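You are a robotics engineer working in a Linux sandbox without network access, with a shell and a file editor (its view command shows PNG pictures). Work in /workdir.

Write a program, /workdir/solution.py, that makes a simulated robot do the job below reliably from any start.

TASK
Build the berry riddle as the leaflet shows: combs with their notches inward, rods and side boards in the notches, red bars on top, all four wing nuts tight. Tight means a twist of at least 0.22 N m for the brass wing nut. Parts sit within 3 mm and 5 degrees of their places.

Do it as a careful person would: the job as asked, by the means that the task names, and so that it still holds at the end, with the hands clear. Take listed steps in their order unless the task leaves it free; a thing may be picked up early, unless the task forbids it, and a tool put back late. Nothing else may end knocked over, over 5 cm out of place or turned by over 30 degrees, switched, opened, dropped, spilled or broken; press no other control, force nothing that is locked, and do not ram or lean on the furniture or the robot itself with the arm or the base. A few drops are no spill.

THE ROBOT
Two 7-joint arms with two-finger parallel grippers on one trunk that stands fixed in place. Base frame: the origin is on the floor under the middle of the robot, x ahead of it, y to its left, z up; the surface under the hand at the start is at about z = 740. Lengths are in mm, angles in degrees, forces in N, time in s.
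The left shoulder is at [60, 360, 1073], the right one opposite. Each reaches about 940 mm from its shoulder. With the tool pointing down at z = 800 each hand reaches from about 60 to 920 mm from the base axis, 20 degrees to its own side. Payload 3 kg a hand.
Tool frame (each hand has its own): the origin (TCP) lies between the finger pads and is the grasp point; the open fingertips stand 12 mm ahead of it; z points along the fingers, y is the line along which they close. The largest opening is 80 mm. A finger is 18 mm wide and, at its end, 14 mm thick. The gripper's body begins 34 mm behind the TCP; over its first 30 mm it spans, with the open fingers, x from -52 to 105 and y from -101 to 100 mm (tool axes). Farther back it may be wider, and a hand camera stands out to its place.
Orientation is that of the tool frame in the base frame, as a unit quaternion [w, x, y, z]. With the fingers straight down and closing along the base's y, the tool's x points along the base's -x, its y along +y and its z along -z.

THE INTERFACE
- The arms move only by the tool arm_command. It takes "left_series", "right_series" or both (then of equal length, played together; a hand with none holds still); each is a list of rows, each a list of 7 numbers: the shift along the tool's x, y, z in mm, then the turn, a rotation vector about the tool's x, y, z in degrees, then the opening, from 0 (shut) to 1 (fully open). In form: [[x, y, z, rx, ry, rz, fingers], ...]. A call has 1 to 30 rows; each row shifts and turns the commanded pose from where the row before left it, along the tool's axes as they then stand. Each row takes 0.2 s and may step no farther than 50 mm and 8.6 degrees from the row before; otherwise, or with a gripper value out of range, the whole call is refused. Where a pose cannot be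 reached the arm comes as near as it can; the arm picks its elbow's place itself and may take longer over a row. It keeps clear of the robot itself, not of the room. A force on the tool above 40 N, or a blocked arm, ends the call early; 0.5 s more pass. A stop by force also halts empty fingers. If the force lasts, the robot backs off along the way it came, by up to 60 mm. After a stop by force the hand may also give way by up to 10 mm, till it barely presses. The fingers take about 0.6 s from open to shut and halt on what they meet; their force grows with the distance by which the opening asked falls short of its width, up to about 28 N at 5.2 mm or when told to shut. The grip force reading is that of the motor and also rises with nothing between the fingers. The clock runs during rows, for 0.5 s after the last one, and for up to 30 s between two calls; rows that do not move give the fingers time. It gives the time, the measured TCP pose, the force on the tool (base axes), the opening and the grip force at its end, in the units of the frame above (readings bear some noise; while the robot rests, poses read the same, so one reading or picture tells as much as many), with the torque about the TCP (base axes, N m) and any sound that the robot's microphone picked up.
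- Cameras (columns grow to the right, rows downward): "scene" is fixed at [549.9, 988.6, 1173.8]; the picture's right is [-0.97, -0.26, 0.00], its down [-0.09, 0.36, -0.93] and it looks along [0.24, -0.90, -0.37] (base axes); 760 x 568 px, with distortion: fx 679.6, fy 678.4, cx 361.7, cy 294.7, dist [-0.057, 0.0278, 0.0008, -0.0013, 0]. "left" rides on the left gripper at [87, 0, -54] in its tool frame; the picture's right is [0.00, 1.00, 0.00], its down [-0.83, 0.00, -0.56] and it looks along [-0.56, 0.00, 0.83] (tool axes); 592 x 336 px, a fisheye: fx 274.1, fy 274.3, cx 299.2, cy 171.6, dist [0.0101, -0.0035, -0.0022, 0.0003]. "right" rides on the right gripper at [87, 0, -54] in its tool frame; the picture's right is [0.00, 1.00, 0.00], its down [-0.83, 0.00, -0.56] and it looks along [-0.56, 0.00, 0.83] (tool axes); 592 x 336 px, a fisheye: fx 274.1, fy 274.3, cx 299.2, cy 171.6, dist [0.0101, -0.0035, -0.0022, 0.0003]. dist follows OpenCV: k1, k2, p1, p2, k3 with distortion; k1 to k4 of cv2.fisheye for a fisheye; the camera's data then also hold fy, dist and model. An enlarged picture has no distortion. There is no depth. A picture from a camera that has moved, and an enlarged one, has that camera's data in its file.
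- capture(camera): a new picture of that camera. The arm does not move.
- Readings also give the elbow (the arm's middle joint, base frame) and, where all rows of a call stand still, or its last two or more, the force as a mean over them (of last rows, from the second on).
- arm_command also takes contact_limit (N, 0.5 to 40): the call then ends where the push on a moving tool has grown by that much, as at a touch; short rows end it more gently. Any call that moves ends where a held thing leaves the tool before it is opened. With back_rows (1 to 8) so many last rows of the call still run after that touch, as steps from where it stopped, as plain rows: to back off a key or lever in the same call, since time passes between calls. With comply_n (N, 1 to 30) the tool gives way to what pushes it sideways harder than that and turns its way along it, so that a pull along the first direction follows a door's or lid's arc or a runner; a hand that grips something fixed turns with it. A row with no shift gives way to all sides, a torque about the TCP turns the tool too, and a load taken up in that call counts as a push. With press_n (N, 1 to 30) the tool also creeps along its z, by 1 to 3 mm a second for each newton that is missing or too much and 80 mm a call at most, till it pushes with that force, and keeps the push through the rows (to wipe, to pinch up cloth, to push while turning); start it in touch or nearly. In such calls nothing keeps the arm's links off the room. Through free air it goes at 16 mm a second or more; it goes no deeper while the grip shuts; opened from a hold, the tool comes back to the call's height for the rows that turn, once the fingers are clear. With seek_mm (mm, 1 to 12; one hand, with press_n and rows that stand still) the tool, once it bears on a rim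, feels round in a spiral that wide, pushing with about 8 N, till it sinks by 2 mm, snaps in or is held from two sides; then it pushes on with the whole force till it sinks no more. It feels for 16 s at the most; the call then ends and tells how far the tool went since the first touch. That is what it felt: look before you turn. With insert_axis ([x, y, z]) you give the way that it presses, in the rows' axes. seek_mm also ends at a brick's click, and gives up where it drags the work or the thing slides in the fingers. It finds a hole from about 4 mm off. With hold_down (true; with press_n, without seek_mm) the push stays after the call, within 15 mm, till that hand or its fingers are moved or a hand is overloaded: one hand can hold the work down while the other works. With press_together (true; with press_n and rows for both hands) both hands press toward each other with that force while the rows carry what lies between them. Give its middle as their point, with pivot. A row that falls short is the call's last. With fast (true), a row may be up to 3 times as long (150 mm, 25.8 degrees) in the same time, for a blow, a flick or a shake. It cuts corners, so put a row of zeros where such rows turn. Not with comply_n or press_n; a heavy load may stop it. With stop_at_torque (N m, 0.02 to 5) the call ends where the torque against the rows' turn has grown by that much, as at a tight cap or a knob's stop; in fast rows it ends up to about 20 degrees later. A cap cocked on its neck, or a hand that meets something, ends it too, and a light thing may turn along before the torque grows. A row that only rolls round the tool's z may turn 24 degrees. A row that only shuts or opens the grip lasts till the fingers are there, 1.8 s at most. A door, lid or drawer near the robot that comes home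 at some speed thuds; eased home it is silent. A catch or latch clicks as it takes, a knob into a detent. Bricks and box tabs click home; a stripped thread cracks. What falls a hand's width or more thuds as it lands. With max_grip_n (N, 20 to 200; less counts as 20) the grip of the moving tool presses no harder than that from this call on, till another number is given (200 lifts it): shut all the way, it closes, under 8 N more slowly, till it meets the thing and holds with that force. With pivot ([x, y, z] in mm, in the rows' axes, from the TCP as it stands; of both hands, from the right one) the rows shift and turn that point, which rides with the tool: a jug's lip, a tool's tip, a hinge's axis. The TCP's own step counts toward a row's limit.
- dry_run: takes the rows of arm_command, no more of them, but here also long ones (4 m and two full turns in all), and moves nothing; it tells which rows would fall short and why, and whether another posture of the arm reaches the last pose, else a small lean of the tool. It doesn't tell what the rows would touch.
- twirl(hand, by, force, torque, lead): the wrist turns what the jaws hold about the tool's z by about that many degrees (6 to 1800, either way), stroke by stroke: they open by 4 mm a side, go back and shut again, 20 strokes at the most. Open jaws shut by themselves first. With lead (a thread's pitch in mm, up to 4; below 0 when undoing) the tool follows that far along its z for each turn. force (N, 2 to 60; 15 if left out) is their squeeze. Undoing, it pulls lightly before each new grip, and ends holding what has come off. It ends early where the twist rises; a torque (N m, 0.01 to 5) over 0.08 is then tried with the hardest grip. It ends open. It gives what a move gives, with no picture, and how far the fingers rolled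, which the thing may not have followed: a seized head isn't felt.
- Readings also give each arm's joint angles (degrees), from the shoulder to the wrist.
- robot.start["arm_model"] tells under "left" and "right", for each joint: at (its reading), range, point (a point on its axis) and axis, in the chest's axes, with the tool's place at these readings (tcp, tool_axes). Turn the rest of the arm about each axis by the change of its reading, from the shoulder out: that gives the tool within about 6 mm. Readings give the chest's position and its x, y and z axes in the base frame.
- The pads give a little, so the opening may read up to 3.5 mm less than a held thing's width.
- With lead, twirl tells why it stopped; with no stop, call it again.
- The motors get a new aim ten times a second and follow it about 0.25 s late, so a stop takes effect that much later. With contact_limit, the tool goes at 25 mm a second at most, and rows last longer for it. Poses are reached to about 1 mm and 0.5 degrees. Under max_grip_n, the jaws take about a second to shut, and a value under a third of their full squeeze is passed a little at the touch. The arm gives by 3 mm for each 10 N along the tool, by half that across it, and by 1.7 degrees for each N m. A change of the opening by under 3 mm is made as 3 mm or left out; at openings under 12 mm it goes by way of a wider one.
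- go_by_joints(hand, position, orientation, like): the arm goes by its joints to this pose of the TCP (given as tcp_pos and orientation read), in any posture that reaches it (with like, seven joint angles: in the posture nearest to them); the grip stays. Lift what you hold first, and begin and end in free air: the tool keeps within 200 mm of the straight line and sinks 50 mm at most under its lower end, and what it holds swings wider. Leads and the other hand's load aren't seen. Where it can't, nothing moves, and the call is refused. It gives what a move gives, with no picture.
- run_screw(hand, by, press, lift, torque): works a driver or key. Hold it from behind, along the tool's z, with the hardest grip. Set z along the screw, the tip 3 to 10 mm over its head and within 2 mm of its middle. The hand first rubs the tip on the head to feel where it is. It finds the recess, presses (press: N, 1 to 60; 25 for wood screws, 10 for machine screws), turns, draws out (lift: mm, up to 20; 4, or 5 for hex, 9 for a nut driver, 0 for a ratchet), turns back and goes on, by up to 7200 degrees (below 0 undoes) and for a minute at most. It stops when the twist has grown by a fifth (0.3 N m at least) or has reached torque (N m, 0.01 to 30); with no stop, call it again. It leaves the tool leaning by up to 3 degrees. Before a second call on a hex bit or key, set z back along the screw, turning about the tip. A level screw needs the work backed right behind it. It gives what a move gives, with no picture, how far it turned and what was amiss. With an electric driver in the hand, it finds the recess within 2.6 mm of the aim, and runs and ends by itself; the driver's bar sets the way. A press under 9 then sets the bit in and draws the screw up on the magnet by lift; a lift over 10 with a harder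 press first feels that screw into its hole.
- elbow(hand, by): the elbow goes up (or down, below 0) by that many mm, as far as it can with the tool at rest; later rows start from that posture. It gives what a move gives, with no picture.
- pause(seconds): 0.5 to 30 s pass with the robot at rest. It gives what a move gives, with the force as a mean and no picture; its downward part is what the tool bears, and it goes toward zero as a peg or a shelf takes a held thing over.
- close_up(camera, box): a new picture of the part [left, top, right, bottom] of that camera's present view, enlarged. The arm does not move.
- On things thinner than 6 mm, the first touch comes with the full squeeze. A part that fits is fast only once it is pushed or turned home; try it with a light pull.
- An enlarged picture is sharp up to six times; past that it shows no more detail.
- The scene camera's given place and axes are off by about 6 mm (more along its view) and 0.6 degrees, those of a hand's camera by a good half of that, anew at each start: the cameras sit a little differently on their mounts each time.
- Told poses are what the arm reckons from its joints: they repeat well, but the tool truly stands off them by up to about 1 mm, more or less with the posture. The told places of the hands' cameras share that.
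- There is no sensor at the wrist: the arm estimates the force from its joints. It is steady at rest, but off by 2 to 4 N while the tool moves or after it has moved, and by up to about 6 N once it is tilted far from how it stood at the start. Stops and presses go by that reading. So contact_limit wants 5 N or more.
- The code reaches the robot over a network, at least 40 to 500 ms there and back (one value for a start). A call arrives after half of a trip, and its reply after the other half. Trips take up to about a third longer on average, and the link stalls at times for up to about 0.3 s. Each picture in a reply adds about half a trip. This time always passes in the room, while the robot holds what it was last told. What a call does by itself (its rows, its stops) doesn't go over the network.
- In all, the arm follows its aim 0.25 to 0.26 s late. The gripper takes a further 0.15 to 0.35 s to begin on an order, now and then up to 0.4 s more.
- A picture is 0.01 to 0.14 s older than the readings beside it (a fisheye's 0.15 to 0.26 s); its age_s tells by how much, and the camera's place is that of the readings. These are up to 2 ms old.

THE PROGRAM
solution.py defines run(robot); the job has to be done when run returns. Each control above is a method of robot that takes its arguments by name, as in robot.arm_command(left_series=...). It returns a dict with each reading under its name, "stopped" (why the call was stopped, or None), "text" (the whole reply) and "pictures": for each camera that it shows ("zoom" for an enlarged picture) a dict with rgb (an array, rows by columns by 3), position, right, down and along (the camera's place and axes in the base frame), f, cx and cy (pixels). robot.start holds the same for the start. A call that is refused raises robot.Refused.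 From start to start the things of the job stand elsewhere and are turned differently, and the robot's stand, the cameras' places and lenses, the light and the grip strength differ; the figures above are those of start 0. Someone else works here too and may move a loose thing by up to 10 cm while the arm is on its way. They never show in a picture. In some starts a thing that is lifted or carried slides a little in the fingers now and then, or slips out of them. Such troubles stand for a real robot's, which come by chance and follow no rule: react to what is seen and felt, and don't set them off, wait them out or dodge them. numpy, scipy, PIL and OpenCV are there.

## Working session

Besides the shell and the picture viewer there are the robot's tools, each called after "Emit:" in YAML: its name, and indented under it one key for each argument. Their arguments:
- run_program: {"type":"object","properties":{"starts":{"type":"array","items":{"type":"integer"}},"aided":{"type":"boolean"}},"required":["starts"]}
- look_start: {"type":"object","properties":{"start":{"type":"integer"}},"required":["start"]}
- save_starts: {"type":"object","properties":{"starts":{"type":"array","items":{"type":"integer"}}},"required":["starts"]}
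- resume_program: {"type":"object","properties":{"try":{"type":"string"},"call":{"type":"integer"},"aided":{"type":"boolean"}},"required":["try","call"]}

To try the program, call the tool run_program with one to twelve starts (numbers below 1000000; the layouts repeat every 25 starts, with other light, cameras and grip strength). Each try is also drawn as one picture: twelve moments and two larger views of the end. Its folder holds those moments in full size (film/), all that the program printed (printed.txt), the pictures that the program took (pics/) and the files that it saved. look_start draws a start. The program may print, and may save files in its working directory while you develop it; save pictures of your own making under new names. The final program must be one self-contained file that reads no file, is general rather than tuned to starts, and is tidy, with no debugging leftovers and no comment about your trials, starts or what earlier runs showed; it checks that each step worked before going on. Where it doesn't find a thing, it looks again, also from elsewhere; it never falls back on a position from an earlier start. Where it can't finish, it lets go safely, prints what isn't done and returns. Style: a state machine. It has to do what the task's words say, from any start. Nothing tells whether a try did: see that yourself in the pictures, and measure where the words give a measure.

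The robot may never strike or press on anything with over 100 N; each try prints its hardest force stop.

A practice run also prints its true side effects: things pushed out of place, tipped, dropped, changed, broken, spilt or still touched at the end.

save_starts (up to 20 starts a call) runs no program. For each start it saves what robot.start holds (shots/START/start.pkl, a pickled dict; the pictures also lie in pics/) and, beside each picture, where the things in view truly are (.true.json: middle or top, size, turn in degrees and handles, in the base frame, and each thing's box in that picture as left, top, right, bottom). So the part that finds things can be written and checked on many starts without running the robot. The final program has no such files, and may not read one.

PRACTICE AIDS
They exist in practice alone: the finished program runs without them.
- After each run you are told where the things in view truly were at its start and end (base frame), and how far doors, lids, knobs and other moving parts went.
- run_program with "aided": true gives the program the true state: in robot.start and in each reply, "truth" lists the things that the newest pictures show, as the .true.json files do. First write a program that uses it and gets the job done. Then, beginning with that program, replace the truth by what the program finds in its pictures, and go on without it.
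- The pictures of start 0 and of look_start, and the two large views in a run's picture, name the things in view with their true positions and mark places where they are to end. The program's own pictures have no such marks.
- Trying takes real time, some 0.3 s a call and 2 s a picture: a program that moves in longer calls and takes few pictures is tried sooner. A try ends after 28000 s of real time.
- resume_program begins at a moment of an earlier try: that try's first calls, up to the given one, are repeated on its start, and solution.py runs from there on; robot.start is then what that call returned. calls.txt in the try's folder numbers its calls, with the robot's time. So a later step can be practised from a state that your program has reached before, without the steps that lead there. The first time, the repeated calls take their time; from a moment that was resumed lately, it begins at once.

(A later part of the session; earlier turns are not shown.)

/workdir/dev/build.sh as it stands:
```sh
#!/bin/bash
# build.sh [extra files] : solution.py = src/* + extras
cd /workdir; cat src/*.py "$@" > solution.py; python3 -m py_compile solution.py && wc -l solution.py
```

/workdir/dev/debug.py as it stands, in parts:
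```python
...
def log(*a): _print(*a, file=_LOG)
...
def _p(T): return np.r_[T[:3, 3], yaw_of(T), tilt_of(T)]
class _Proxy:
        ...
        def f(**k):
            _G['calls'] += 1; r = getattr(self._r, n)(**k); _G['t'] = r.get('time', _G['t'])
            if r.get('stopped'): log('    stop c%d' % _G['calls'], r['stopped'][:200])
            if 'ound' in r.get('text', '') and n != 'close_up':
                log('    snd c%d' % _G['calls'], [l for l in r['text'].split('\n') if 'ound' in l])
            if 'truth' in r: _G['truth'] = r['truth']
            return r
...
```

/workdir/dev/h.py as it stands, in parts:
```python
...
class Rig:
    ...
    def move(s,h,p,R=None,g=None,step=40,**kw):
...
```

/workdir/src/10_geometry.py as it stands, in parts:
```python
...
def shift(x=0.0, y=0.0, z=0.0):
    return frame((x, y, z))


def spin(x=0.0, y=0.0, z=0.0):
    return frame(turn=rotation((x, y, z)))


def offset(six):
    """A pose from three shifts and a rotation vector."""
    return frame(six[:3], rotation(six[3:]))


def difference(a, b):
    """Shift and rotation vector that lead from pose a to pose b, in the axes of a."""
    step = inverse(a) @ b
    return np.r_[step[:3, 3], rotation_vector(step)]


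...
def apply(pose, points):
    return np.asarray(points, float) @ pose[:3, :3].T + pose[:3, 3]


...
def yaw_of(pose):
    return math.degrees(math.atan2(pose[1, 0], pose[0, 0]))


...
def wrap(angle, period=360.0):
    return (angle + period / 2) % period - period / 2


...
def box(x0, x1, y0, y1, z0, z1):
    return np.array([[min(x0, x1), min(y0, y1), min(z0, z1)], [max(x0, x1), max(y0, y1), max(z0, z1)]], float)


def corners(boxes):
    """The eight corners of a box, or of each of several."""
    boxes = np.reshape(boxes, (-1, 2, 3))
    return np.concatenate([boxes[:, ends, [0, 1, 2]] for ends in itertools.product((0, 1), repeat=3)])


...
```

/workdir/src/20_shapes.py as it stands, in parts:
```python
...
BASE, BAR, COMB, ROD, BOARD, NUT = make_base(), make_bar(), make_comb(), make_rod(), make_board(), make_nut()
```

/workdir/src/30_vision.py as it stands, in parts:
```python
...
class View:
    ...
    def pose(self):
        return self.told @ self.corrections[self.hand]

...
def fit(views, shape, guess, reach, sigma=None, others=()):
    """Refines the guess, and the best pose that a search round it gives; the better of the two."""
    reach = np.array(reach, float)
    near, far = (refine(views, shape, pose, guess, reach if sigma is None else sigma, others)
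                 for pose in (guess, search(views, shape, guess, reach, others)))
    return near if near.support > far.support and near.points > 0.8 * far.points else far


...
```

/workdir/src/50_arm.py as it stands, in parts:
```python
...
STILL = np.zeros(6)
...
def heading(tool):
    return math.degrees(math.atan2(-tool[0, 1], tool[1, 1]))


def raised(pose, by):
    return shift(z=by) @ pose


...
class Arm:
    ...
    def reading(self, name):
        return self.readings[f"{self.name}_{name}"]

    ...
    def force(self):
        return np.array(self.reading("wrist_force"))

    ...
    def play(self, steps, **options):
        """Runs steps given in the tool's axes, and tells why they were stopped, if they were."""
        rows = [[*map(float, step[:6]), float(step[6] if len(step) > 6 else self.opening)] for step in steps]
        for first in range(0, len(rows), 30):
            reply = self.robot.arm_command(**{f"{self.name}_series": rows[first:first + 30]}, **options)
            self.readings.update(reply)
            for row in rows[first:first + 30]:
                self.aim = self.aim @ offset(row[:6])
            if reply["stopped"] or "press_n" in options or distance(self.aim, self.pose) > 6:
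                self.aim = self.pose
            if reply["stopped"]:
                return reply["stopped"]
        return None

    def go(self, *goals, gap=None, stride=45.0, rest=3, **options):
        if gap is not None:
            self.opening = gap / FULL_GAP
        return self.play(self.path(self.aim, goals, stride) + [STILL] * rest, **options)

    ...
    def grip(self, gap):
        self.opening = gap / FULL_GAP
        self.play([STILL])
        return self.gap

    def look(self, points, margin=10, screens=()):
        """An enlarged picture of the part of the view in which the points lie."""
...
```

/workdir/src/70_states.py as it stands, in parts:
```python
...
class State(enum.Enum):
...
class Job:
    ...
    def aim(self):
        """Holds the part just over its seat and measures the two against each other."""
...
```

View /tmp/a.png

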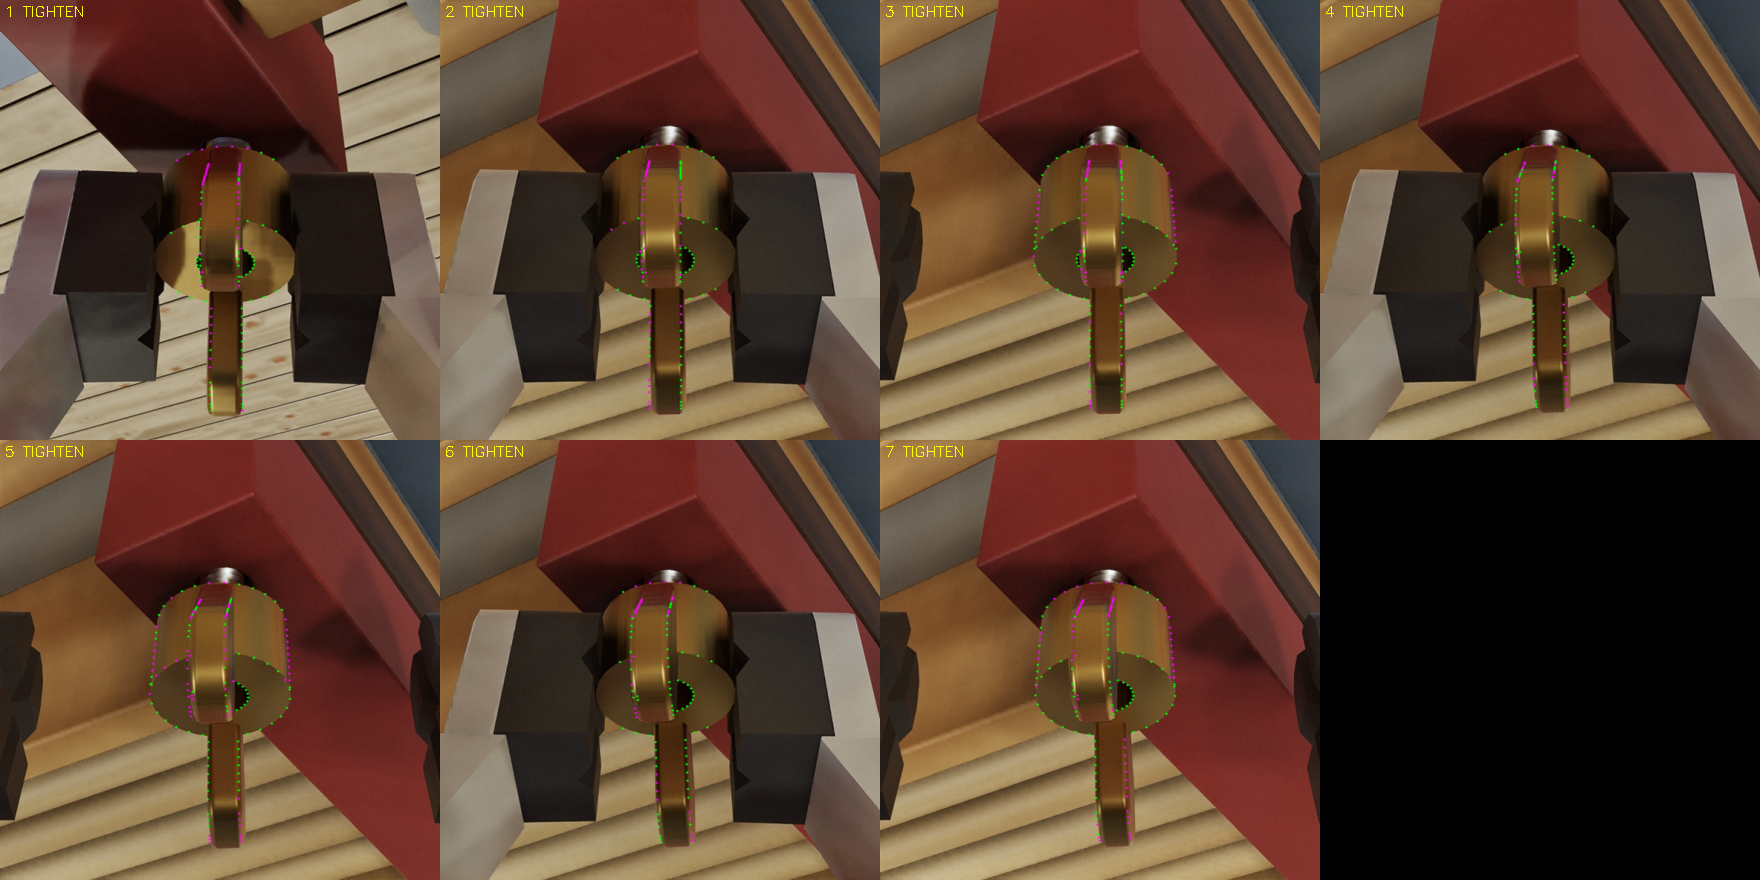

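```bash
cd /workdir; cat > dev/exp1.py <<'E'

RESUME = ('/workdir/runs/014_start0', 468, 'TIGHTEN')
def _tighten(self):
    arm = self.move.arm; R = arm.robot
    def rep(tag): log(tag, _p(arm.pose)[:3], 'h%.1f' % heading(arm.pose), 'aim %.1f %.1f' % (arm.aim[2,3], heading(arm.aim)), 'F', arm.force, 'T', np.array(arm.reading('wrist_torque')), 'gap', arm.gap, 't', _G['t'])
    def pic():
        v = arm.look(apply(arm.pose, corners(box(-14, 14, -14, 14, -5, 28))))
        _G['quiet'] = 1; f = fit([v], NUT, v.tool @ self.held, [3,1,4,1,1,30], [0.1,.5,4,0.3,0.3,30]); log('   nut', _p(f.pose), '%.2f' % f.support)
    arm.play([[0,0,0,0,0,-20]]*3 + [STILL]*3); rep('pre')
    arm.go(raised(arm.aim, -7.0), stride=2); rep('down')
    for i in range(8):
        arm.go(raised(arm.aim, -1.0)); rep('down')
        if arm.force[2] > 4: break
    pic()
    for k in range(16):
        s = arm.play([[0,0,0.5/12,0,0,15]]*12 + [STILL]*2, stop_at_torque=0.25); rep('roll')
        if s: log(R._r and s); break
        arm.grip(48); pic()
        arm.play([[0,0,0,0,0,-22.5]]*8 + [STILL]*2); rep('back')
        arm.grip(0)
    pic()
    for i in range(10):
        arm.play([[0,0,0,0,0,3]] + [STILL]*2); rep('more')
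        if i % 3 == 2: pic()
        if abs(arm.reading('wrist_torque')[2]) > 0.5: break
    log(arm.readings['text'])
    arm.grip(48); rep('open'); pic()
    return State.FINISH
Job.tighten = _tighten
E
dev/build.sh dev/debug.py dev/exp1.py
```

```text
1719 solution.py
```

Emit:
resume_program:
  try: "014_start0"
  call: 468

```text
start 0: the program ran to its end; ended at 928 s after 39 calls; force stops 0; side effects: none; picture: runs/016_start0/film.png
truly, at the start (base frame, mm): riddle base middle [838.0, -4.0, 785.0], turned -72.0 degrees; birch rod middle [825.0, 480.0, 746.0], turned -19.0 degrees; birch rod middle [770.0, 388.0, 758.0], turned 0.0 degrees; birch rod middle [770.0, 347.0, 758.0], turned 0.0 degrees; birch rod middle [770.0, 304.0, 758.0], turned 0.0 degrees; birch rod middle [770.0, 263.0, 758.0], turned 0.0 degrees; birch rod middle [770.0, 222.0, 758.0], turned 0.0 degrees; birch rod middle [770.0, 183.0, 758.0], turned 0.0 degrees; notched comb middle [800.0, -193.0, 750.0], turned -86.0 degrees; side board middle [631.0, 22.0, 759.0], turned -79.0 degrees; clamp bar middle [815.0, -286.0, 753.0], turned -90.0 degrees; notched comb middle [820.0, -241.0, 750.0], turned 90.0 degrees; side board middle [678.0, -30.0, 759.0], turned -90.0 degrees; clamp bar middle [878.0, -379.0, 753.0], turned -55.0 degrees; brass wing nut middle [609.0, -181.0, 750.0], turned -18.0 degrees; brass wing nut middle [659.0, -246.0, 750.0], turned -3.0 degrees
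truly, at the end (base frame, mm): riddle base middle [681.0, -1.0, 785.0], turned -90.0 degrees; birch rod middle [734.0, 1.0, 786.0], turned -90.0 degrees; birch rod middle [699.0, -2.0, 786.0], turned -90.0 degrees; birch rod middle [666.0, -1.0, 786.0], turned -90.0 degrees; birch rod middle [632.0, -2.0, 786.0], turned -90.0 degrees; birch rod middle [716.0, -1.0, 786.0], turned -90.0 degrees; birch rod middle [682.0, -1.0, 786.0], turned 90.0 degrees; birch rod middle [648.0, -2.0, 786.0], turned 90.0 degrees; notched comb middle [683.0, -120.0, 782.0], turned -90.0 degrees; side board middle [748.0, -1.0, 799.0], turned -90.0 degrees; clamp bar middle [681.0, -120.0, 805.0], turned -90.0 degrees; notched comb middle [682.0, 118.0, 782.0], turned 90.0 degrees; side board middle [617.0, -3.0, 799.0], turned -90.0 degrees; clamp bar middle [680.0, 117.0, 805.0], turned -90.0 degrees; brass wing nut middle [598.0, 116.0, 832.0], turned 142.0 degrees; brass wing nut middle [653.0, -311.0, 750.0], turned -21.0 degrees
```

```bash
cd /workdir; cut -c1-220 runs/016_start0/log.txt | grep -v "grip\|^back"
```

```text
TIGHTEN c468 t0 r0
pre [597.6 116.9 845.2] h149.6 aim 845.2 149.6 F [ 0.2 -1.3  0.4] T [0.13 0.19 0.  ] gap 15.5 t 863.4
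down [597.4 116.8 839.4] h149.5 aim 838.2 149.6 F [-0.8 -1.3 -0.1] T [ 0.14 -0.01 -0.04] gap 15.5 t 865.5
down [597.2 116.5 837.7] h149.5 aim 837.2 149.6 F [-0.3 -0.2  0.7] T [0.06 0.   0.  ] gap 15.5 t 867.1
down [597.3 116.5 837.1] h149.5 aim 836.2 149.6 F [1.  1.  1.6] T [-0.07  0.06  0.04] gap 15.5 t 868.6
down [597.3 116.6 837. ] h149.5 aim 835.2 149.6 F [0.9 0.9 3.6] T [-0.09  0.09  0.04] gap 15.5 t 870.1
down [597.3 116.6 837. ] h149.5 aim 834.2 149.6 F [0.4 0.3 5.5] T [-0.11  0.12  0.05] gap 15.5 t 871.7
   nut [597.78 115.93 824.56 150.52   0.57] 0.70
roll [598.5 115.8 836.3] h-30.6 aim 833.7 -30.4 F [ 1.1 -1.1  4.6] T [-0.13  0.15  0.06] gap 15.5 t 875.9
   nut [597.49 116.31 824.04 -29.24   0.74] 0.70
roll [597.7 115.9 834.4] h-30.5 aim 833.2 -30.4 F [-0.2 -4.6  0.4] T [ 0.06  0.2  -0.02] gap 15.5 t 888.3
   nut [596.78 116.54 823.56 -25.66   0.66] 0.61
roll [597.8 115.9 834.6] h-30.9 aim 832.7 -30.4 F [-0.9 -4.1  0.6] T [0.   0.07 0.01] gap 14.9 t 899.3
   nut [596.32 116.62 823.4   -9.35   1.17] 0.37
    stop c491 stopped in row 14 (right hand): the torque grew by the amount asked; the commanded pose is now the measured one
roll [597.6 116.2 833.9] h-30.7 aim 833.9 -30.7 F [ 0.  -0.5  1.1] T [-0.14  0.2   0.16] gap 14.9 t 911.3
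stopped in row 14 (right hand): the torque grew by the amount asked; the commanded pose is now the measured one
   nut [596.97 116.89 822.59  -7.6    0.99] 0.49
more [597.6 116.1 833.9] h-33.7 aim 833.9 -33.7 F [-0.5 -0.2  0.6] T [-0.05  0.15  0.1 ] gap 14.9 t 913.1
more [597.6 116.1 833.9] h-36.5 aim 833.9 -36.7 F [-0.5  0.6  0.1] T [-0.09  0.1   0.06] gap 14.9 t 914.4
more [597.6 116.1 833.9] h-39.6 aim 833.9 -39.7 F [-1.2 -0.6  0.2] T [-0.01  0.05  0.03] gap 14.9 t 915.8
   nut [596.98 116.62 822.79 -17.67   0.84] 0.55
more [597.6 116.1 833.9] h-42.5 aim 833.9 -42.7 F [-1.9 -0.8  0.1] T [0.08 0.01 0.02] gap 14.9 t 917.6
more [597.6 116.1 833.9] h-45.5 aim 833.9 -45.7 F [-0.2 -1.2 -0.2] T [0.09 0.18 0.05] gap 14.9 t 918.9
more [597.6 116.1 833.9] h-48.6 aim 833.9 -48.7 F [ 0.2  0.4 -0.4] T [-0.02  0.2   0.13] gap 14.9 t 920.3
   nut [597.14 116.8  822.68 -26.59   0.89] 0.53
more [597.6 116.1 833.9] h-51.7 aim 833.9 -51.7 F [ 0.4 -0.2  0.2] T [0.09 0.22 0.02] gap 14.9 t 922.1
more [597.5 116.1 833.9] h-54.7 aim 833.9 -54.7 F [ 2.3  0.3 -0.2] T [0.02 0.44 0.07] gap 14.9 t 923.5
more [597.5 116.  833.8] h-57.5 aim 833.9 -57.7 F [ 0.6 -0.1  0.1] T [0.02 0.24 0.01] gap 14.9 t 924.8
   nut [597.41 116.86 822.79 -35.6    0.96] 0.53
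more [597.5 116.  833.8] h-60.7 aim 833.9 -60.7 F [ 0.  -0.3  1.1] T [0.01 0.2  0.01] gap 14.9 t 926.6
time: 926.6
left_tcp_pos: [430.8, 429.9, 1058.9]
left_orientation: [0.001, -0.001, 1.0, -0.001]
left_wrist_force: [-2.9, 0.5, -1.7]
left_mean force: [-2.87, 0.48, -1.75]
left_wrist_torque: [0.1, -0.1, 0.16]
left_finger_gap: 16.5
left_joint angles: [-134.1, 47.2, 129.6, 147.4, -36.6, 71.2, 20.0]
left_elbow: [-30.8, 545.0, 1325.9]
right_tcp_pos: [597.5, 116.0, 833.8]
right_orientation: [0.001, 0.505, 0.863, 0.007]
right_wrist_force: [0.0, -0.3, 1.1]
right_mean force: [0.02, -0.18, 1.14]
right_wrist_torque: [0.01, 0.2, 0.01]
right_finger_gap: 14.9
right_joint angles: [73.5, 56.5, -42.7, 83.1, 42.8, 56.4, 80.6]
right_elbow: [198.1, -90.9, 1197.0]
right joints allow a turn about the tool's z of: [40.0, -330.0]
chest position: [0.1, -0.0, 1073.2]
chest axes: [[1.0, 0.0, 0.0], [0.0, 1.0, 0.0], [0.0, 0.0, 1.0]]
open [597.5 116.  833.9] h-60.7 aim 833.9 -60.7 F [ 0.1 -0.2  1.3] T [0.   0.19 0.  ] gap 47.9 t 928.0
   nut [596.96 116.82 822.69 -37.52   1.27] 0.40
FINISH c507 t928 r61
END c507 t928 r61 {'left': array([ 2.7 ,  0.89,  8.97, -0.06, -0.04,  0.1 ]), 'right': array([ 1.29,  1.95,  4.28,  0.16, -0.1 , -0.35])}
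```

```bash
cd /workdir
cat > dev/exp1.py <<'E'

RESUME = ('/workdir/runs/014_start0', 468, 'TIGHTEN')
def _tighten(self):
    arm = self.move.arm; R = arm.robot
    def rep(tag): log(tag, _p(arm.pose)[:3], 'h%.1f' % heading(arm.pose), 'aim %.1f %.1f' % (arm.aim[2,3], heading(arm.aim)), 'F', arm.force, 'T', np.array(arm.reading('wrist_torque')), 'gap', arm.gap, 't', _G['t'])
    def pic():
        v = arm.look(apply(arm.pose, corners(box(-14, 14, -14, 14, -5, 28))))
        _G['quiet'] = 1; f = max((fit([v], NUT, v.tool @ self.held @ spin(z=a), [2,1,3,0,0,15], [0.3,.5,4,0.1,0.1,30]) for a in (0, 22, 40)), key=lambda f: f.support); log('   nut', _p(f.pose), 'rel %.1f' % wrap(yaw_of(f.pose) - heading(v.tool), 180), '%.2f' % f.support); return f.pose[2, 3]
    arm.play([[0,0,0,0,0,-20]]*4 + [STILL]*3); rep('pre')
    arm.go(raised(arm.aim, -10.0), stride=2); rep('down')
    pic()
    for k in range(10):
        arm.play([[0,0,0.5/8,0,0,22.5]]*8 + [STILL]*2); rep('roll')
        arm.opening = 0.6
        arm.play([STILL] + [[0,0,0,0,0,-22.5]]*8 + [STILL]*2)
        if k == 0: arm.go(raised(arm.aim, 2.0))
        arm.grip(0)
    pic()
    for k in range(5):
        for i in range(12):
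            arm.play([[0,0,0.5/36,0,0,5]]*3 + [STILL]*2); rep('more')
            if i % 4 == 3: pic()
            if abs(arm.reading('wrist_torque')[2]) > 0.7: break
        else:
            arm.opening = 0.6
            arm.play([STILL] + [[0,0,0,0,0,-22.5]]*8 + [STILL]*2); arm.grip(0); continue
        break
    pic(); arm.grip(48); rep('open'); pic()
    return State.FINISH
Job.tighten = _tighten
E
dev/build.sh dev/debug.py dev/exp1.py
```

```text
1720 solution.py
```

Emit:
resume_program:
  try: "014_start0"
  call: 468

```text
start 0: the program ran to its end; ended at 1086 s after 123 calls; force stops 0; side effects: none; picture: runs/017_start0/film.png
truly, at the start (base frame, mm): riddle base middle [838.0, -4.0, 785.0], turned -72.0 degrees; birch rod middle [825.0, 480.0, 746.0], turned -19.0 degrees; birch rod middle [770.0, 388.0, 758.0], turned 0.0 degrees; birch rod middle [770.0, 347.0, 758.0], turned 0.0 degrees; birch rod middle [770.0, 304.0, 758.0], turned 0.0 degrees; birch rod middle [770.0, 263.0, 758.0], turned 0.0 degrees; birch rod middle [770.0, 222.0, 758.0], turned 0.0 degrees; birch rod middle [770.0, 183.0, 758.0], turned 0.0 degrees; notched comb middle [800.0, -193.0, 750.0], turned -86.0 degrees; side board middle [631.0, 22.0, 759.0], turned -79.0 degrees; clamp bar middle [815.0, -286.0, 753.0], turned -90.0 degrees; notched comb middle [820.0, -241.0, 750.0], turned 90.0 degrees; side board middle [678.0, -30.0, 759.0], turned -90.0 degrees; clamp bar middle [878.0, -379.0, 753.0], turned -55.0 degrees; brass wing nut middle [609.0, -181.0, 750.0], turned -18.0 degrees; brass wing nut middle [659.0, -246.0, 750.0], turned -3.0 degrees
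truly, at the end (base frame, mm): riddle base middle [683.0, 30.0, 785.0], turned -100.0 degrees; birch rod middle [735.0, 23.0, 786.0], turned -100.0 degrees; birch rod middle [702.0, 28.0, 786.0], turned -100.0 degrees; birch rod middle [668.0, 34.0, 786.0], turned -100.0 degrees; birch rod middle [635.0, 40.0, 786.0], turned -100.0 degrees; birch rod middle [718.0, 25.0, 786.0], turned -100.0 degrees; birch rod middle [685.0, 31.0, 786.0], turned 80.0 degrees; birch rod middle [652.0, 37.0, 786.0], turned 80.0 degrees; notched comb middle [665.0, -85.0, 782.0], turned -100.0 degrees; side board middle [750.0, 19.0, 799.0], turned -100.0 degrees; clamp bar middle [664.0, -86.0, 805.0], turned -100.0 degrees; notched comb middle [705.0, 147.0, 782.0], turned 80.0 degrees; side board middle [619.0, 42.0, 799.0], turned -100.0 degrees; clamp bar middle [704.0, 147.0, 805.0], turned -100.0 degrees; brass wing nut middle [622.0, 160.0, 829.0], turned -32.0 degrees; brass wing nut middle [653.0, -311.0, 750.0], turned -21.0 degrees
```

```bash
cd /workdir; cut -c1-220 runs/017_start0/log.txt | grep -v "grip\|^back" | sed 's/  */ /g'
```

```text
TIGHTEN c468 t0 r0
pre [597.4 116.4 845.1] h169.6 aim 845.2 169.6 F [ 0. -0.2 0.7] T [0.02 0.18 0.04] gap 15.5 t 863.5
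down [597. 116.5 836.8] h169.6 aim 835.2 169.6 F [-2.4 -2.7 3.7] T [0.1 0.17 0.07] gap 15.5 t 865.9
 nut [597.44 116.1 824.54 169.72 0.94] rel 0.2 0.55
roll [598.1 116.1 836.1] h-10.9 aim 834.7 -10.4 F [ 3. -1.3 2.6] T [-0.12 0.14 0.01] gap 15.5 t 869.2
roll [597.7 116.3 836. ] h-10.6 aim 836.2 -10.4 F [ 1.1 -2.6 1.8] T [-0.11 0.25 -0.03] gap 15.5 t 878.4
roll [597.3 116.4 835.4] h-10.7 aim 835.7 -10.4 F [-1.3 -1.3 0.5] T [ 0.12 0.12 -0.02] gap 15.5 t 885.9
roll [597.3 117. 834.7] h-10.7 aim 835.2 -10.4 F [0.9 1.1 0.4] T [-0.12 0.21 0.02] gap 15.5 t 893.9
roll [597.2 116.7 834. ] h-10.6 aim 834.7 -10.4 F [0. 0.5 0. ] T [0.1 0.09 0.06] gap 14.9 t 901.9
roll [597.1 116.6 832.6] h-10.7 aim 834.2 -10.4 F [-1.1 -0.8 -0.5] T [ 0.01 -0.05 -0.01] gap 14.9 t 909.5
roll [597. 116.7 832.4] h-10.6 aim 833.7 -10.4 F [ 0.3 -2.1 -0.9] T [0.18 0.19 0.03] gap 14.9 t 917.2
roll [596.9 116.6 831.5] h-10.7 aim 833.2 -10.4 F [ 1.5 -0.9 1.5] T [0.02 0.24 0.06] gap 14.9 t 925.2
roll [597.5 115.7 830.3] h-11.0 aim 832.7 -10.4 F [-0.3 -2.8 -1. ] T [-0.07 0.21 -0.04] gap 14.9 t 933.0
roll [596.9 117.1 829.2] h-10.6 aim 832.2 -10.4 F [-0.1 -1.5 1.3] T [0.21 0.14 0.1 ] gap 0.0 t 940.5
 nut [ 598.13 116.45 816.68 -150.72 1.24] rel 39.9 0.16
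more [597.5 116.7 829.3] h154.6 aim 832.1 154.6 F [-0.3 -2.1 1.4] T [0.26 0.06 0.05] gap 0.0 t 947.9
more [597.5 117.2 829.8] h139.4 aim 832.1 139.6 F [ 0. 0.1 -0.1] T [0.08 0.16 0.01] gap 0.0 t 949.6
more [597.1 117.5 829.4] h124.5 aim 832.1 124.6 F [-0.1 -1.3 -0.8] T [ 0.12 0.18 -0.03] gap 0.0 t 951.4
more [597.6 117.2 829.9] h109.5 aim 832.0 109.6 F [-0.8 -0.7 0.9] T [-0.02 0.14 0. ] gap 0.0 t 953.2
 nut [597.24 116.03 816.48 118.01 0.46] rel 8.5 0.14
more [597.5 117.3 829.4] h94.6 aim 832.0 94.6 F [ 1.3 -0.7 -0.3] T [0.04 0.29 0. ] gap 0.0 t 955.5
more [597.1 117.2 829.7] h79.3 aim 831.9 79.7 F [ 0.8 -0.7 -0.2] T [0.1 0.13 0. ] gap 0.0 t 957.3
more [597.3 117. 829.6] h64.4 aim 831.9 64.7 F [-0.5 -0.6 -1. ] T [-0.01 0.1 0.02] gap 0.0 t 959.0
more [597. 117.1 829. ] h49.4 aim 831.8 49.7 F [-0.1 -0.2 -1. ] T [0.08 0.13 0.07] gap 0.0 t 960.8
 nut [596.05 116.72 812.93 68.43 0.18] rel 19.0 0.16
more [597.2 116.8 829.3] h34.4 aim 831.8 34.7 F [ 1. -1.5 -1.6] T [0.22 0.18 0.04] gap 0.0 t 963.0
more [597.5 116.6 830. ] h19.6 aim 831.8 19.7 F [0.1 1. 1.1] T [-0.14 0.09 0.04] gap 0.0 t 964.8
more [597.3 116.9 829.5] h4.4 aim 831.7 4.7 F [-0.8 -0.3 -0.5] T [ 0.04 -0.07 -0.08] gap 0.0 t 966.5
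more [597.6 116.7 830. ] h-10.4 aim 831.7 -10.4 F [-0.9 -0.5 -0.4] T [ 0.1 0.06 -0.07] gap 0.0 t 968.2
 nut [596.38 117.07 818.18 28.63 1.09] rel 39.1 0.19
more [597.2 116.9 829.5] h154.6 aim 831.6 154.6 F [-1.4 -1.6 0.1] T [ 0.17 -0.05 0.1 ] gap 0.0 t 975.4
more [597.1 116.8 829.6] h139.8 aim 831.6 139.6 F [-0.8 -0.2 1.6] T [-0.12 0.08 0.01] gap 0.0 t 977.2
more [597.2 116.8 829.7] h124.7 aim 831.6 124.6 F [ 0.6 -0.7 -0.1] T [-0.04 0.24 0.04] gap 0.0 t 979.0
more [597.3 116.8 829.9] h109.5 aim 831.5 109.6 F [ 1.1 -0.2 -0.6] T [ 0.01 0.28 -0.05] gap 0.0 t 980.7
 nut [596.91 116.16 816.38 139.32 0.5 ] rel 29.8 0.13
more [596.8 117. 829.8] h94.5 aim 831.5 94.6 F [ 0.2 -0.7 1. ] T [ 0.15 0.14 -0.09] gap 0.0 t 983.0
more [597.1 117.1 829.5] h79.4 aim 831.4 79.7 F [-0.2 0.3 0.5] T [0.01 0.07 0.04] gap 0.0 t 984.8
more [597.4 116.3 829.3] h64.5 aim 831.4 64.7 F [-0.3 -0.8 0. ] T [0.18 0.06 0.04] gap 0.0 t 986.5
more [597.1 117. 829.7] h49.5 aim 831.3 49.7 F [-0.8 -0.3 0. ] T [ 0.04 0.01 -0.02] gap 0.0 t 988.3
 nut [595.73 116.48 813.75 68.35 0.38] rel 18.9 0.15
more [597.1 117. 829.7] h34.4 aim 831.3 34.7 F [-1.2 -0.4 0.3] T [ 0.01 -0.01 0.01] gap 0.0 t 990.5
more [597.3 116.6 829.5] h19.5 aim 831.3 19.7 F [-0.5 0. -0.4] T [ 0.06 -0.02 0.11] gap 0.0 t 992.3
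more [597.1 117. 829.3] h4.6 aim 831.2 4.7 F [ 1.1 -0.7 0.5] T [0.16 0.19 0.01] gap 0.0 t 994.1
more [597.2 116.9 829.6] h-10.6 aim 831.2 -10.4 F [0.7 0.2 0.6] T [ 0.06 0.17 -0.01] gap 0.0 t 995.8
 nut [596.12 117.38 816.79 20.36 0.9 ] rel 31.0 0.14
more [596.9 117. 829.1] h154.5 aim 831.1 154.6 F [0.3 0.3 0.3] T [ 0. 0.05 -0.05] gap 0.0 t 1003.1
more [597. 117.1 829.3] h139.5 aim 831.1 139.6 F [-1. -0.4 -0.4] T [ 0.06 -0.04 -0.12] gap 0.0 t 1004.9
more [597.3 116.8 829.5] h124.6 aim 831.1 124.6 F [-0.1 -2.4 0.5] T [0.29 0.2 0.03] gap 0.0 t 1006.7
more [596.7 117.2 829.4] h109.5 aim 831.0 109.6 F [-0.1 -0.7 0.4] T [ 0.06 0.13 -0.03] gap 0.0 t 1008.5
 nut [596.35 115.7 814.16 116.56 0.61] rel 6.9 0.22
more [597.1 117.1 829.8] h94.3 aim 831.0 94.6 F [-0.1 -0.7 0.2] T [0.11 0.14 0.13] gap 0.0 t 1010.7
more [597. 117.3 829.4] h79.2 aim 830.9 79.7 F [ 0.6 -0.3 -1. ] T [0.07 0.2 0.03] gap 0.0 t 1012.5
more [597.3 116.6 829.4] h64.5 aim 830.9 64.7 F [-1.7 -0.4 0.2] T [ 0.03 -0.01 -0.01] gap 0.0 t 1014.2
more [597.2 117.1 829.9] h49.4 aim 830.8 49.7 F [ 0.2 -1.1 -1.5] T [0.14 0.1 0.05] gap 0.0 t 1016.0
 nut [595.9 116.34 813.77 68.42 0.32] rel 18.9 0.11
more [597.2 117.1 829.7] h34.3 aim 830.8 34.7 F [ 1. -0.4 -1.4] T [ 0.09 0.28 -0.09] gap 0.0 t 1018.2
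more [597.1 116.5 829.1] h19.3 aim 830.8 19.7 F [1. 0.4 0.3] T [-0.1 0.25 0.03] gap 0.0 t 1020.0
more [597. 116.5 829.2] h4.6 aim 830.7 4.7 F [-0.2 -0.7 0.5] T [ 0.19 0.15 -0.01] gap 0.0 t 1021.8
more [596.9 117.3 829.3] h-10.4 aim 830.7 -10.4 F [ 0.8 -2.1 -1.7] T [ 0.16 0.12 -0.05] gap 0.0 t 1023.5
 nut [595.95 117.61 817.26 28.7 0.91] rel 39.0 0.16
more [597. 116.8 829.6] h154.6 aim 830.6 154.6 F [-0.5 0.1 0.4] T [ 0.16 0.15 -0.04] gap 0.0 t 1030.6
more [597.5 116.8 829.7] h139.3 aim 830.6 139.6 F [-0.1 0.4 0.1] T [ 0.04 0.15 -0.03] gap 0.0 t 1032.3
more [597.3 116.8 829.4] h124.5 aim 830.6 124.6 F [ 0.6 -0.4 -0.1] T [-0.03 0.25 -0.01] gap 0.0 t 1034.1
more [597.4 117.1 829.4] h109.3 aim 830.5 109.6 F [-1.5 -1. 0.8] T [ 0.15 -0.12 -0.11] gap 0.0 t 1035.8
 nut [597.19 116.39 815.56 150.97 0.55] rel 41.6 0.10
more [597.5 116.7 829.9] h94.5 aim 830.5 94.6 F [ 1.3 -0.2 -0.3] T [0.02 0.29 0.06] gap 0.0 t 1038.1
more [597.4 116.9 829.2] h79.4 aim 830.4 79.7 F [ 0.6 -1.4 -0.4] T [0.18 0.16 0.14] gap 0.0 t 1039.8
more [597.3 117.3 829.2] h64.7 aim 830.4 64.7 F [-0.1 -1.4 -0.4] T [0.24 0. 0.15] gap 0.0 t 1041.7
more [597.1 116.9 829.7] h49.3 aim 830.3 49.7 F [0.8 0.4 1.6] T [-0.01 0.19 0.04] gap 0.0 t 1043.4
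 nut [596.14 116.25 817.12 89.01 0.55] rel 39.7 0.13
more [597. 117.2 829.5] h34.6 aim 830.3 34.7 F [-1.2 0.7 -0.9] T [-0.04 -0.07 -0.02] gap 0.0 t 1045.6
more [597. 116.7 829.7] h19.5 aim 830.3 19.7 F [ 1.3 -1.5 -0.8] T [0.15 0.2 0.02] gap 0.0 t 1047.3
more [597.1 116.8 829.7] h4.6 aim 830.2 4.7 F [-0.2 -0.6 1.2] T [0.1 0.08 0.06] gap 0.0 t 1049.1
more [597.4 117.1 829.9] h-10.4 aim 830.2 -10.4 F [ 0.2 -1. 0.4] T [0.15 0.18 0.06] gap 0.0 t 1050.9
 nut [596.02 117.51 817.83 28.5 1. ] rel 38.9 0.16
more [597.3 117.2 829.4] h154.3 aim 830.1 154.6 F [ 0.9 -0.2 0. ] T [0.11 0.13 0.03] gap 0.0 t 1058.0
more [597.6 116.8 829.4] h139.3 aim 830.1 139.6 F [ 1.4 0. -0.1] T [-0.02 0.24 0.01] gap 0.0 t 1059.8
more [597.2 116.5 829.5] h124.6 aim 830.1 124.6 F [ 0.2 -0.8 0.7] T [0.11 0.19 0.03] gap 0.0 t 1061.6
more [597.3 116.6 829.3] h109.3 aim 830.0 109.6 F [-0.9 0. 1.7] T [ 0.11 0.13 -0.13] gap 0.0 t 1063.4
 nut [597. 115.61 815.45 117.07 0.3 ] rel 7.7 0.22
more [597.2 117. 829.4] h94.1 aim 830.0 94.6 F [ 0.7 -0.2 -0.6] T [ 0.09 0.26 -0.05] gap 0.0 t 1065.6
more [597.4 116.9 829.4] h79.5 aim 829.9 79.7 F [ 0.8 -0.7 0.7] T [0.01 0.17 0.07] gap 0.0 t 1067.4
more [597.5 116.6 829.4] h64.4 aim 829.9 64.7 F [0.1 0.2 0.9] T [-0.05 0.19 0.05] gap 0.0 t 1069.2
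more [597.6 116.8 829.4] h49.5 aim 829.8 49.7 F [ 1. -1. -0.2] T [ 0.02 0.16 -0.02] gap 0.0 t 1071.0
 nut [596.31 115.97 815.13 79.84 0.23] rel 30.2 0.19
more [597.6 116.7 829.3] h34.6 aim 829.8 34.7 F [ 0.9 -0.3 0.3] T [-0.06 0.35 0.02] gap 0.0 t 1073.2
more [597.3 116.7 829.4] h19.6 aim 829.8 19.7 F [-0.5 -1.1 -0.3] T [0.2 0.12 0.15] gap 0.0 t 1075.0
more [597.4 116.9 829.6] h4.5 aim 829.7 4.7 F [ 0.2 -0.1 -0.9] T [0.08 0.05 0.03] gap 0.0 t 1076.7
more [597.5 117.2 829.8] h-10.3 aim 829.7 -10.4 F [ 1.5 -1.8 0. ] T [ 0.12 0.26 -0.05] gap 0.0 t 1078.5
 nut [596.33 117.73 814.59 8.33 0.93] rel 18.6 0.09
 nut [ 597.77 116.15 817.37 -150.54 1.18] rel 39.8 0.13
open [597.2 116.7 829.6] h169.6 aim 829.7 169.6 F [ 2. -1.1 -0.1] T [ 0.15 0.4 -0.11] gap 48.2 t 1085.7
 nut [ 597.69 117.05 813.81 -157.38 1.16] rel 33.0 0.11
FINISH c591 t1086 r155
END c591 t1086 r155 {'left': array([ 2.7 , 0.89, 8.97, -0.06, -0.04, 0.1 ]), 'right': array([ 1.29, 1.95, 4.28, 0.16, -0.1 , -0.35])}
```

```bash
cd /workdir; sed -n 470,474p runs/017_start0/calls.txt | cut -c1-300; python3 - <<'E'
def sub(f,a,b,n=1):
    s=open(f).read(); assert s.count(a)>=1,(f,a); open(f,'w').write(s.replace(a,b) if n==0 else s.replace(a,b,n))
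f='src/50_arm.py'
sub(f,'''        """Runs steps given in the tool's axes, and tells why they were stopped, if they were."""
        rows = [[*map(float, step[:6]), float(step[6] if len(step) > 6 else self.opening)] for step in steps]
        for first in range(0, len(rows), 30):
            reply = self.robot.arm_command(**{f"{self.name}_series": rows[first:first + 30]}, **options)
            self.readings.update(reply)
            for row in rows[first:first + 30]:
                self.aim = self.aim @ offset(row[:6])
            if reply["stopped"]''','''        """Runs steps given in the tool's axes, and tells why they were stopped, if they were.

        The robot takes rows to a tenth of a millimetre, so each row makes up for the rounding of the last.
        """
        exact = self.aim
        for first in range(0, len(steps), 30):
            rows, aim = [], self.aim
            for step in steps[first:first + 30]:
                exact = exact @ offset(step)
                row = difference(aim, exact).round(1)
                aim = aim @ offset(row)
                rows.append([*map(float, row), self.opening])
            reply = self.robot.arm_command(**{f"{self.name}_series": rows}, **options)
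            self.readings.update(reply)
            self.aim = aim
            if reply["stopped"]''')
E
cat > dev/exp1.py <<'E'

RESUME = ('/workdir/runs/014_start0', 468, 'TIGHTEN')
def _tighten(self):
    arm = self.move.arm; R = arm.robot
    def rep(tag): log(tag, _p(arm.pose)[:3], 'h%.1f' % heading(arm.pose), 'aim %.1f %.1f' % (arm.aim[2,3], heading(arm.aim)), 'F', arm.force, 'Tz', arm.reading('wrist_torque')[2], 'gap', arm.gap)
    def pic():
        v = arm.look(apply(arm.pose, corners(box(-14, 14, -14, 14, -5, 28))))
        _G['quiet'] = 1; f = max((fit([v], NUT, v.tool @ shift(0,0,14) @ spin(x=180) @ spin(z=a), [2,1,4,0,0,15], [0.3,.5,4,0.1,0.1,30]) for a in (0, 22, 40)), key=lambda f: f.support); log('   nut', _p(f.pose), 'rel %.1f' % wrap(yaw_of(f.pose) - heading(v.tool), 180), '%.2f' % f.support); return f.pose[2, 3]
    def back():
        arm.opening = 0.6
        arm.play([STILL] + [[0,0,0,0,0,-22.5]]*8 + [STILL]*2)
        assert 13 < arm.grip(0) < 17
    arm.play([[0,0,0,0,0,-20]]*4 + [STILL]*3); rep('pre')
    arm.go(raised(arm.aim, -10.5), stride=2); rep('down')
    for k in range(11):
        arm.play([[0,0,0,0,0,22.5]]*8 + [STILL]*2); rep('roll'); back()
    pic()
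    for k in range(4):
        for i in range(12):
            arm.play([[0,0,0,0,0,5]]*3 + [STILL]*2); rep('more')
            T = abs(arm.reading('wrist_torque')[2])
            if i % 6 == 5 or T > .17: pic()
            if T > 0.7 or not 13 < arm.gap < 19: break
        else:
            back(); continue
        break
    pic(); arm.grip(48); rep('open'); pic()
    return State.FINISH
Job.tighten = _tighten
E
dev/build.sh dev/debug.py dev/exp1.py
```

```text
470 865.9 s arm_command
471 866.1 s close_up
472 869.2 s arm_command
473 872.6 s arm_command
474 874.1 s arm_command
1727 solution.py
```

Emit:
resume_program:
  try: "014_start0"
  call: 468

```text
start 0: the program ran to its end; ended at 1002 s after 64 calls; force stops 0; side effects: none; picture: runs/018_start0/film.png
truly, at the start (base frame, mm): riddle base middle [838.0, -4.0, 785.0], turned -72.0 degrees; birch rod middle [825.0, 480.0, 746.0], turned -19.0 degrees; birch rod middle [770.0, 388.0, 758.0], turned 0.0 degrees; birch rod middle [770.0, 347.0, 758.0], turned 0.0 degrees; birch rod middle [770.0, 304.0, 758.0], turned 0.0 degrees; birch rod middle [770.0, 263.0, 758.0], turned 0.0 degrees; birch rod middle [770.0, 222.0, 758.0], turned 0.0 degrees; birch rod middle [770.0, 183.0, 758.0], turned 0.0 degrees; notched comb middle [800.0, -193.0, 750.0], turned -86.0 degrees; side board middle [631.0, 22.0, 759.0], turned -79.0 degrees; clamp bar middle [815.0, -286.0, 753.0], turned -90.0 degrees; notched comb middle [820.0, -241.0, 750.0], turned 90.0 degrees; side board middle [678.0, -30.0, 759.0], turned -90.0 degrees; clamp bar middle [878.0, -379.0, 753.0], turned -55.0 degrees; brass wing nut middle [609.0, -181.0, 750.0], turned -18.0 degrees; brass wing nut middle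 [659.0, -246.0, 750.0], turned -3.0 degrees
truly, at the end (base frame, mm): riddle base middle [681.0, -1.0, 785.0], turned -90.0 degrees; birch rod middle [733.0, 1.0, 786.0], turned -90.0 degrees; birch rod middle [699.0, -1.0, 786.0], turned -90.0 degrees; birch rod middle [665.0, -1.0, 786.0], turned -90.0 degrees; birch rod middle [631.0, -1.0, 786.0], turned -90.0 degrees; birch rod middle [716.0, -1.0, 786.0], turned -90.0 degrees; birch rod middle [682.0, -1.0, 786.0], turned 90.0 degrees; birch rod middle [648.0, -1.0, 786.0], turned 90.0 degrees; notched comb middle [682.0, -120.0, 782.0], turned -90.0 degrees; side board middle [748.0, -1.0, 799.0], turned -90.0 degrees; clamp bar middle [680.0, -120.0, 805.0], turned -90.0 degrees; notched comb middle [682.0, 118.0, 782.0], turned 90.0 degrees; side board middle [616.0, -2.0, 799.0], turned -90.0 degrees; clamp bar middle [680.0, 117.0, 805.0], turned -90.0 degrees; brass wing nut middle [598.0, 117.0, 828.0], turned 113.0 degrees; brass wing nut middle [653.0, -311.0, 750.0], turned -21.0 degrees
```

```bash
cd /workdir; cut -c1-220 runs/018_start0/log.txt | grep -v "grip\|^back" | sed 's/  */ /g'
```

```text
TIGHTEN c468 t0 r0
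pre [597.2 117.3 846.1] h169.6 aim 845.2 169.6 F [-0.2 -0.6 0.3] Tz 0.01 gap 15.5
down [596.7 116.7 836.9] h169.6 aim 834.7 169.6 F [-4.3 -4.4 6. ] Tz 0.07 gap 15.5
roll [598.3 116.2 836.2] h-10.6 aim 834.7 -10.4 F [ 2.9 -1.4 0.8] Tz 0.05 gap 15.5
roll [597.6 116. 834.2] h-10.8 aim 834.7 -10.4 F [-0.3 -3.2 -0.4] Tz 0.06 gap 15.5
roll [597.2 116.4 834.8] h-10.6 aim 834.7 -10.4 F [-0.9 -3.8 0.6] Tz -0.05 gap 15.5
roll [597.2 116.4 834.5] h-10.4 aim 834.7 -10.4 F [ 1. -1.1 0.1] Tz 0.08 gap 15.5
roll [597. 116.3 834.2] h-10.6 aim 834.7 -10.4 F [-0.1 -0.1 0.4] Tz -0.06 gap 15.5
roll [597.2 116.8 834.4] h-10.8 aim 834.7 -10.4 F [ 0.7 0. -0.2] Tz 0.0 gap 14.9
roll [597.5 116.6 835. ] h-10.4 aim 834.7 -10.4 F [-0.8 -1.4 0.2] Tz 0.05 gap 14.5
roll [596.6 116.5 833.9] h-10.4 aim 834.7 -10.4 F [ 1.4 -0.4 -0.7] Tz 0.0 gap 14.9
roll [596.9 116.6 835. ] h-10.4 aim 834.7 -10.4 F [-1.8 -0.2 -0.9] Tz -0.04 gap 14.9
roll [597. 116.6 834.4] h-10.6 aim 834.7 -10.4 F [-2.9 -1. -0.9] Tz 0.05 gap 14.9
roll [597.5 117. 834.2] h-10.7 aim 834.7 -10.4 F [-1.7 0.8 1.2] Tz -0.02 gap 14.9
 nut [596.93 116.75 819.06 12.77 0.66] rel 23.3 0.38
more [597.4 117. 834.7] h154.5 aim 834.7 154.6 F [1.3 0.1 0.2] Tz 0.03 gap 14.5
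more [597.4 116.9 834.7] h139.6 aim 834.7 139.6 F [0.8 0.2 0.4] Tz -0.1 gap 14.5
more [597.4 116.9 834.6] h124.2 aim 834.7 124.6 F [ 0.1 -1. -0.4] Tz 0.09 gap 14.5
more [597.4 117. 834.6] h109.4 aim 834.7 109.6 F [-1.3 0.3 0. ] Tz -0.04 gap 14.5
more [597.5 116.9 834.6] h94.5 aim 834.7 94.6 F [-0.1 -0.9 0. ] Tz -0.01 gap 14.5
more [597.5 116.9 834.5] h79.7 aim 834.7 79.7 F [-0.4 -1.3 0.6] Tz -0.16 gap 14.5
 nut [597.07 117. 818.49 -76.51 0.88] rel 23.8 0.39
more [597.5 117. 834.5] h64.4 aim 834.7 64.7 F [0.9 0.2 1.1] Tz -0.12 gap 14.5
more [597.5 116.9 834.4] h49.5 aim 834.7 49.7 F [-0.7 -1.2 -0.1] Tz -0.04 gap 14.5
more [597.5 116.9 834.4] h34.6 aim 834.7 34.7 F [ 0.5 -0.1 -1.1] Tz -0.03 gap 14.5
more [597.4 116.8 834.4] h19.5 aim 834.7 19.7 F [ 0.7 -0.2 -1.4] Tz -0.06 gap 14.5
more [597.6 116.9 834.5] h4.6 aim 834.7 4.7 F [-0.8 -1. 0.2] Tz -0.07 gap 14.5
more [597.4 116.8 834.5] h-10.4 aim 834.7 -10.4 F [-0.3 -0.5 -1.8] Tz -0.03 gap 14.5
 nut [ 597.36 117.19 818.49 -166.72 0.72] rel 23.8 0.50
more [597.5 117.2 835.3] h154.2 aim 834.7 154.6 F [ 0.5 0.4 -0.2] Tz 0.06 gap 14.5
more [597.5 117.3 835.3] h139.7 aim 834.7 139.6 F [-0.6 -1.6 -0.8] Tz 0.08 gap 14.5
more [597.6 117.2 835.3] h124.8 aim 834.7 124.6 F [ 0.1 -0.4 -0.3] Tz 0.09 gap 14.5
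more [597.6 117.3 835.3] h109.7 aim 834.7 109.6 F [ 1.5 4.2 -0.3] Tz 0.28 gap 14.9
 nut [597.06 117.43 818.21 -39.79 0.83] rel 30.5 0.46
more [597.6 117.2 835.2] h95.1 aim 834.7 94.6 F [ 0. -0.6 0.8] Tz 0.62 gap 15.2
 nut [596.99 117.29 819.34 -53.4 0.98] rel 31.6 0.33
more [597.6 117.2 835.2] h80.3 aim 834.7 79.7 F [ 1.9 -0.4 -1. ] Tz 0.76 gap 15.5
 nut [597.21 117.14 818.48 -66.66 0.76] rel 32.9 0.51
 nut [597.24 117.15 818.42 -66.83 0.78] rel 32.8 0.51
open [597.6 117.2 835.2] h79.2 aim 834.7 79.7 F [ 0.4 -1.2 -1.3] Tz 0.03 gap 48.5
 nut [596.89 117.6 817.97 -67.2 0.76] rel 33.6 0.41
FINISH c532 t1002 r157
END c532 t1002 r157 {'left': array([ 2.7 , 0.89, 8.97, -0.06, -0.04, 0.1 ]), 'right': array([ 1.29, 1.95, 4.28, 0.16, -0.1 , -0.35])}
```

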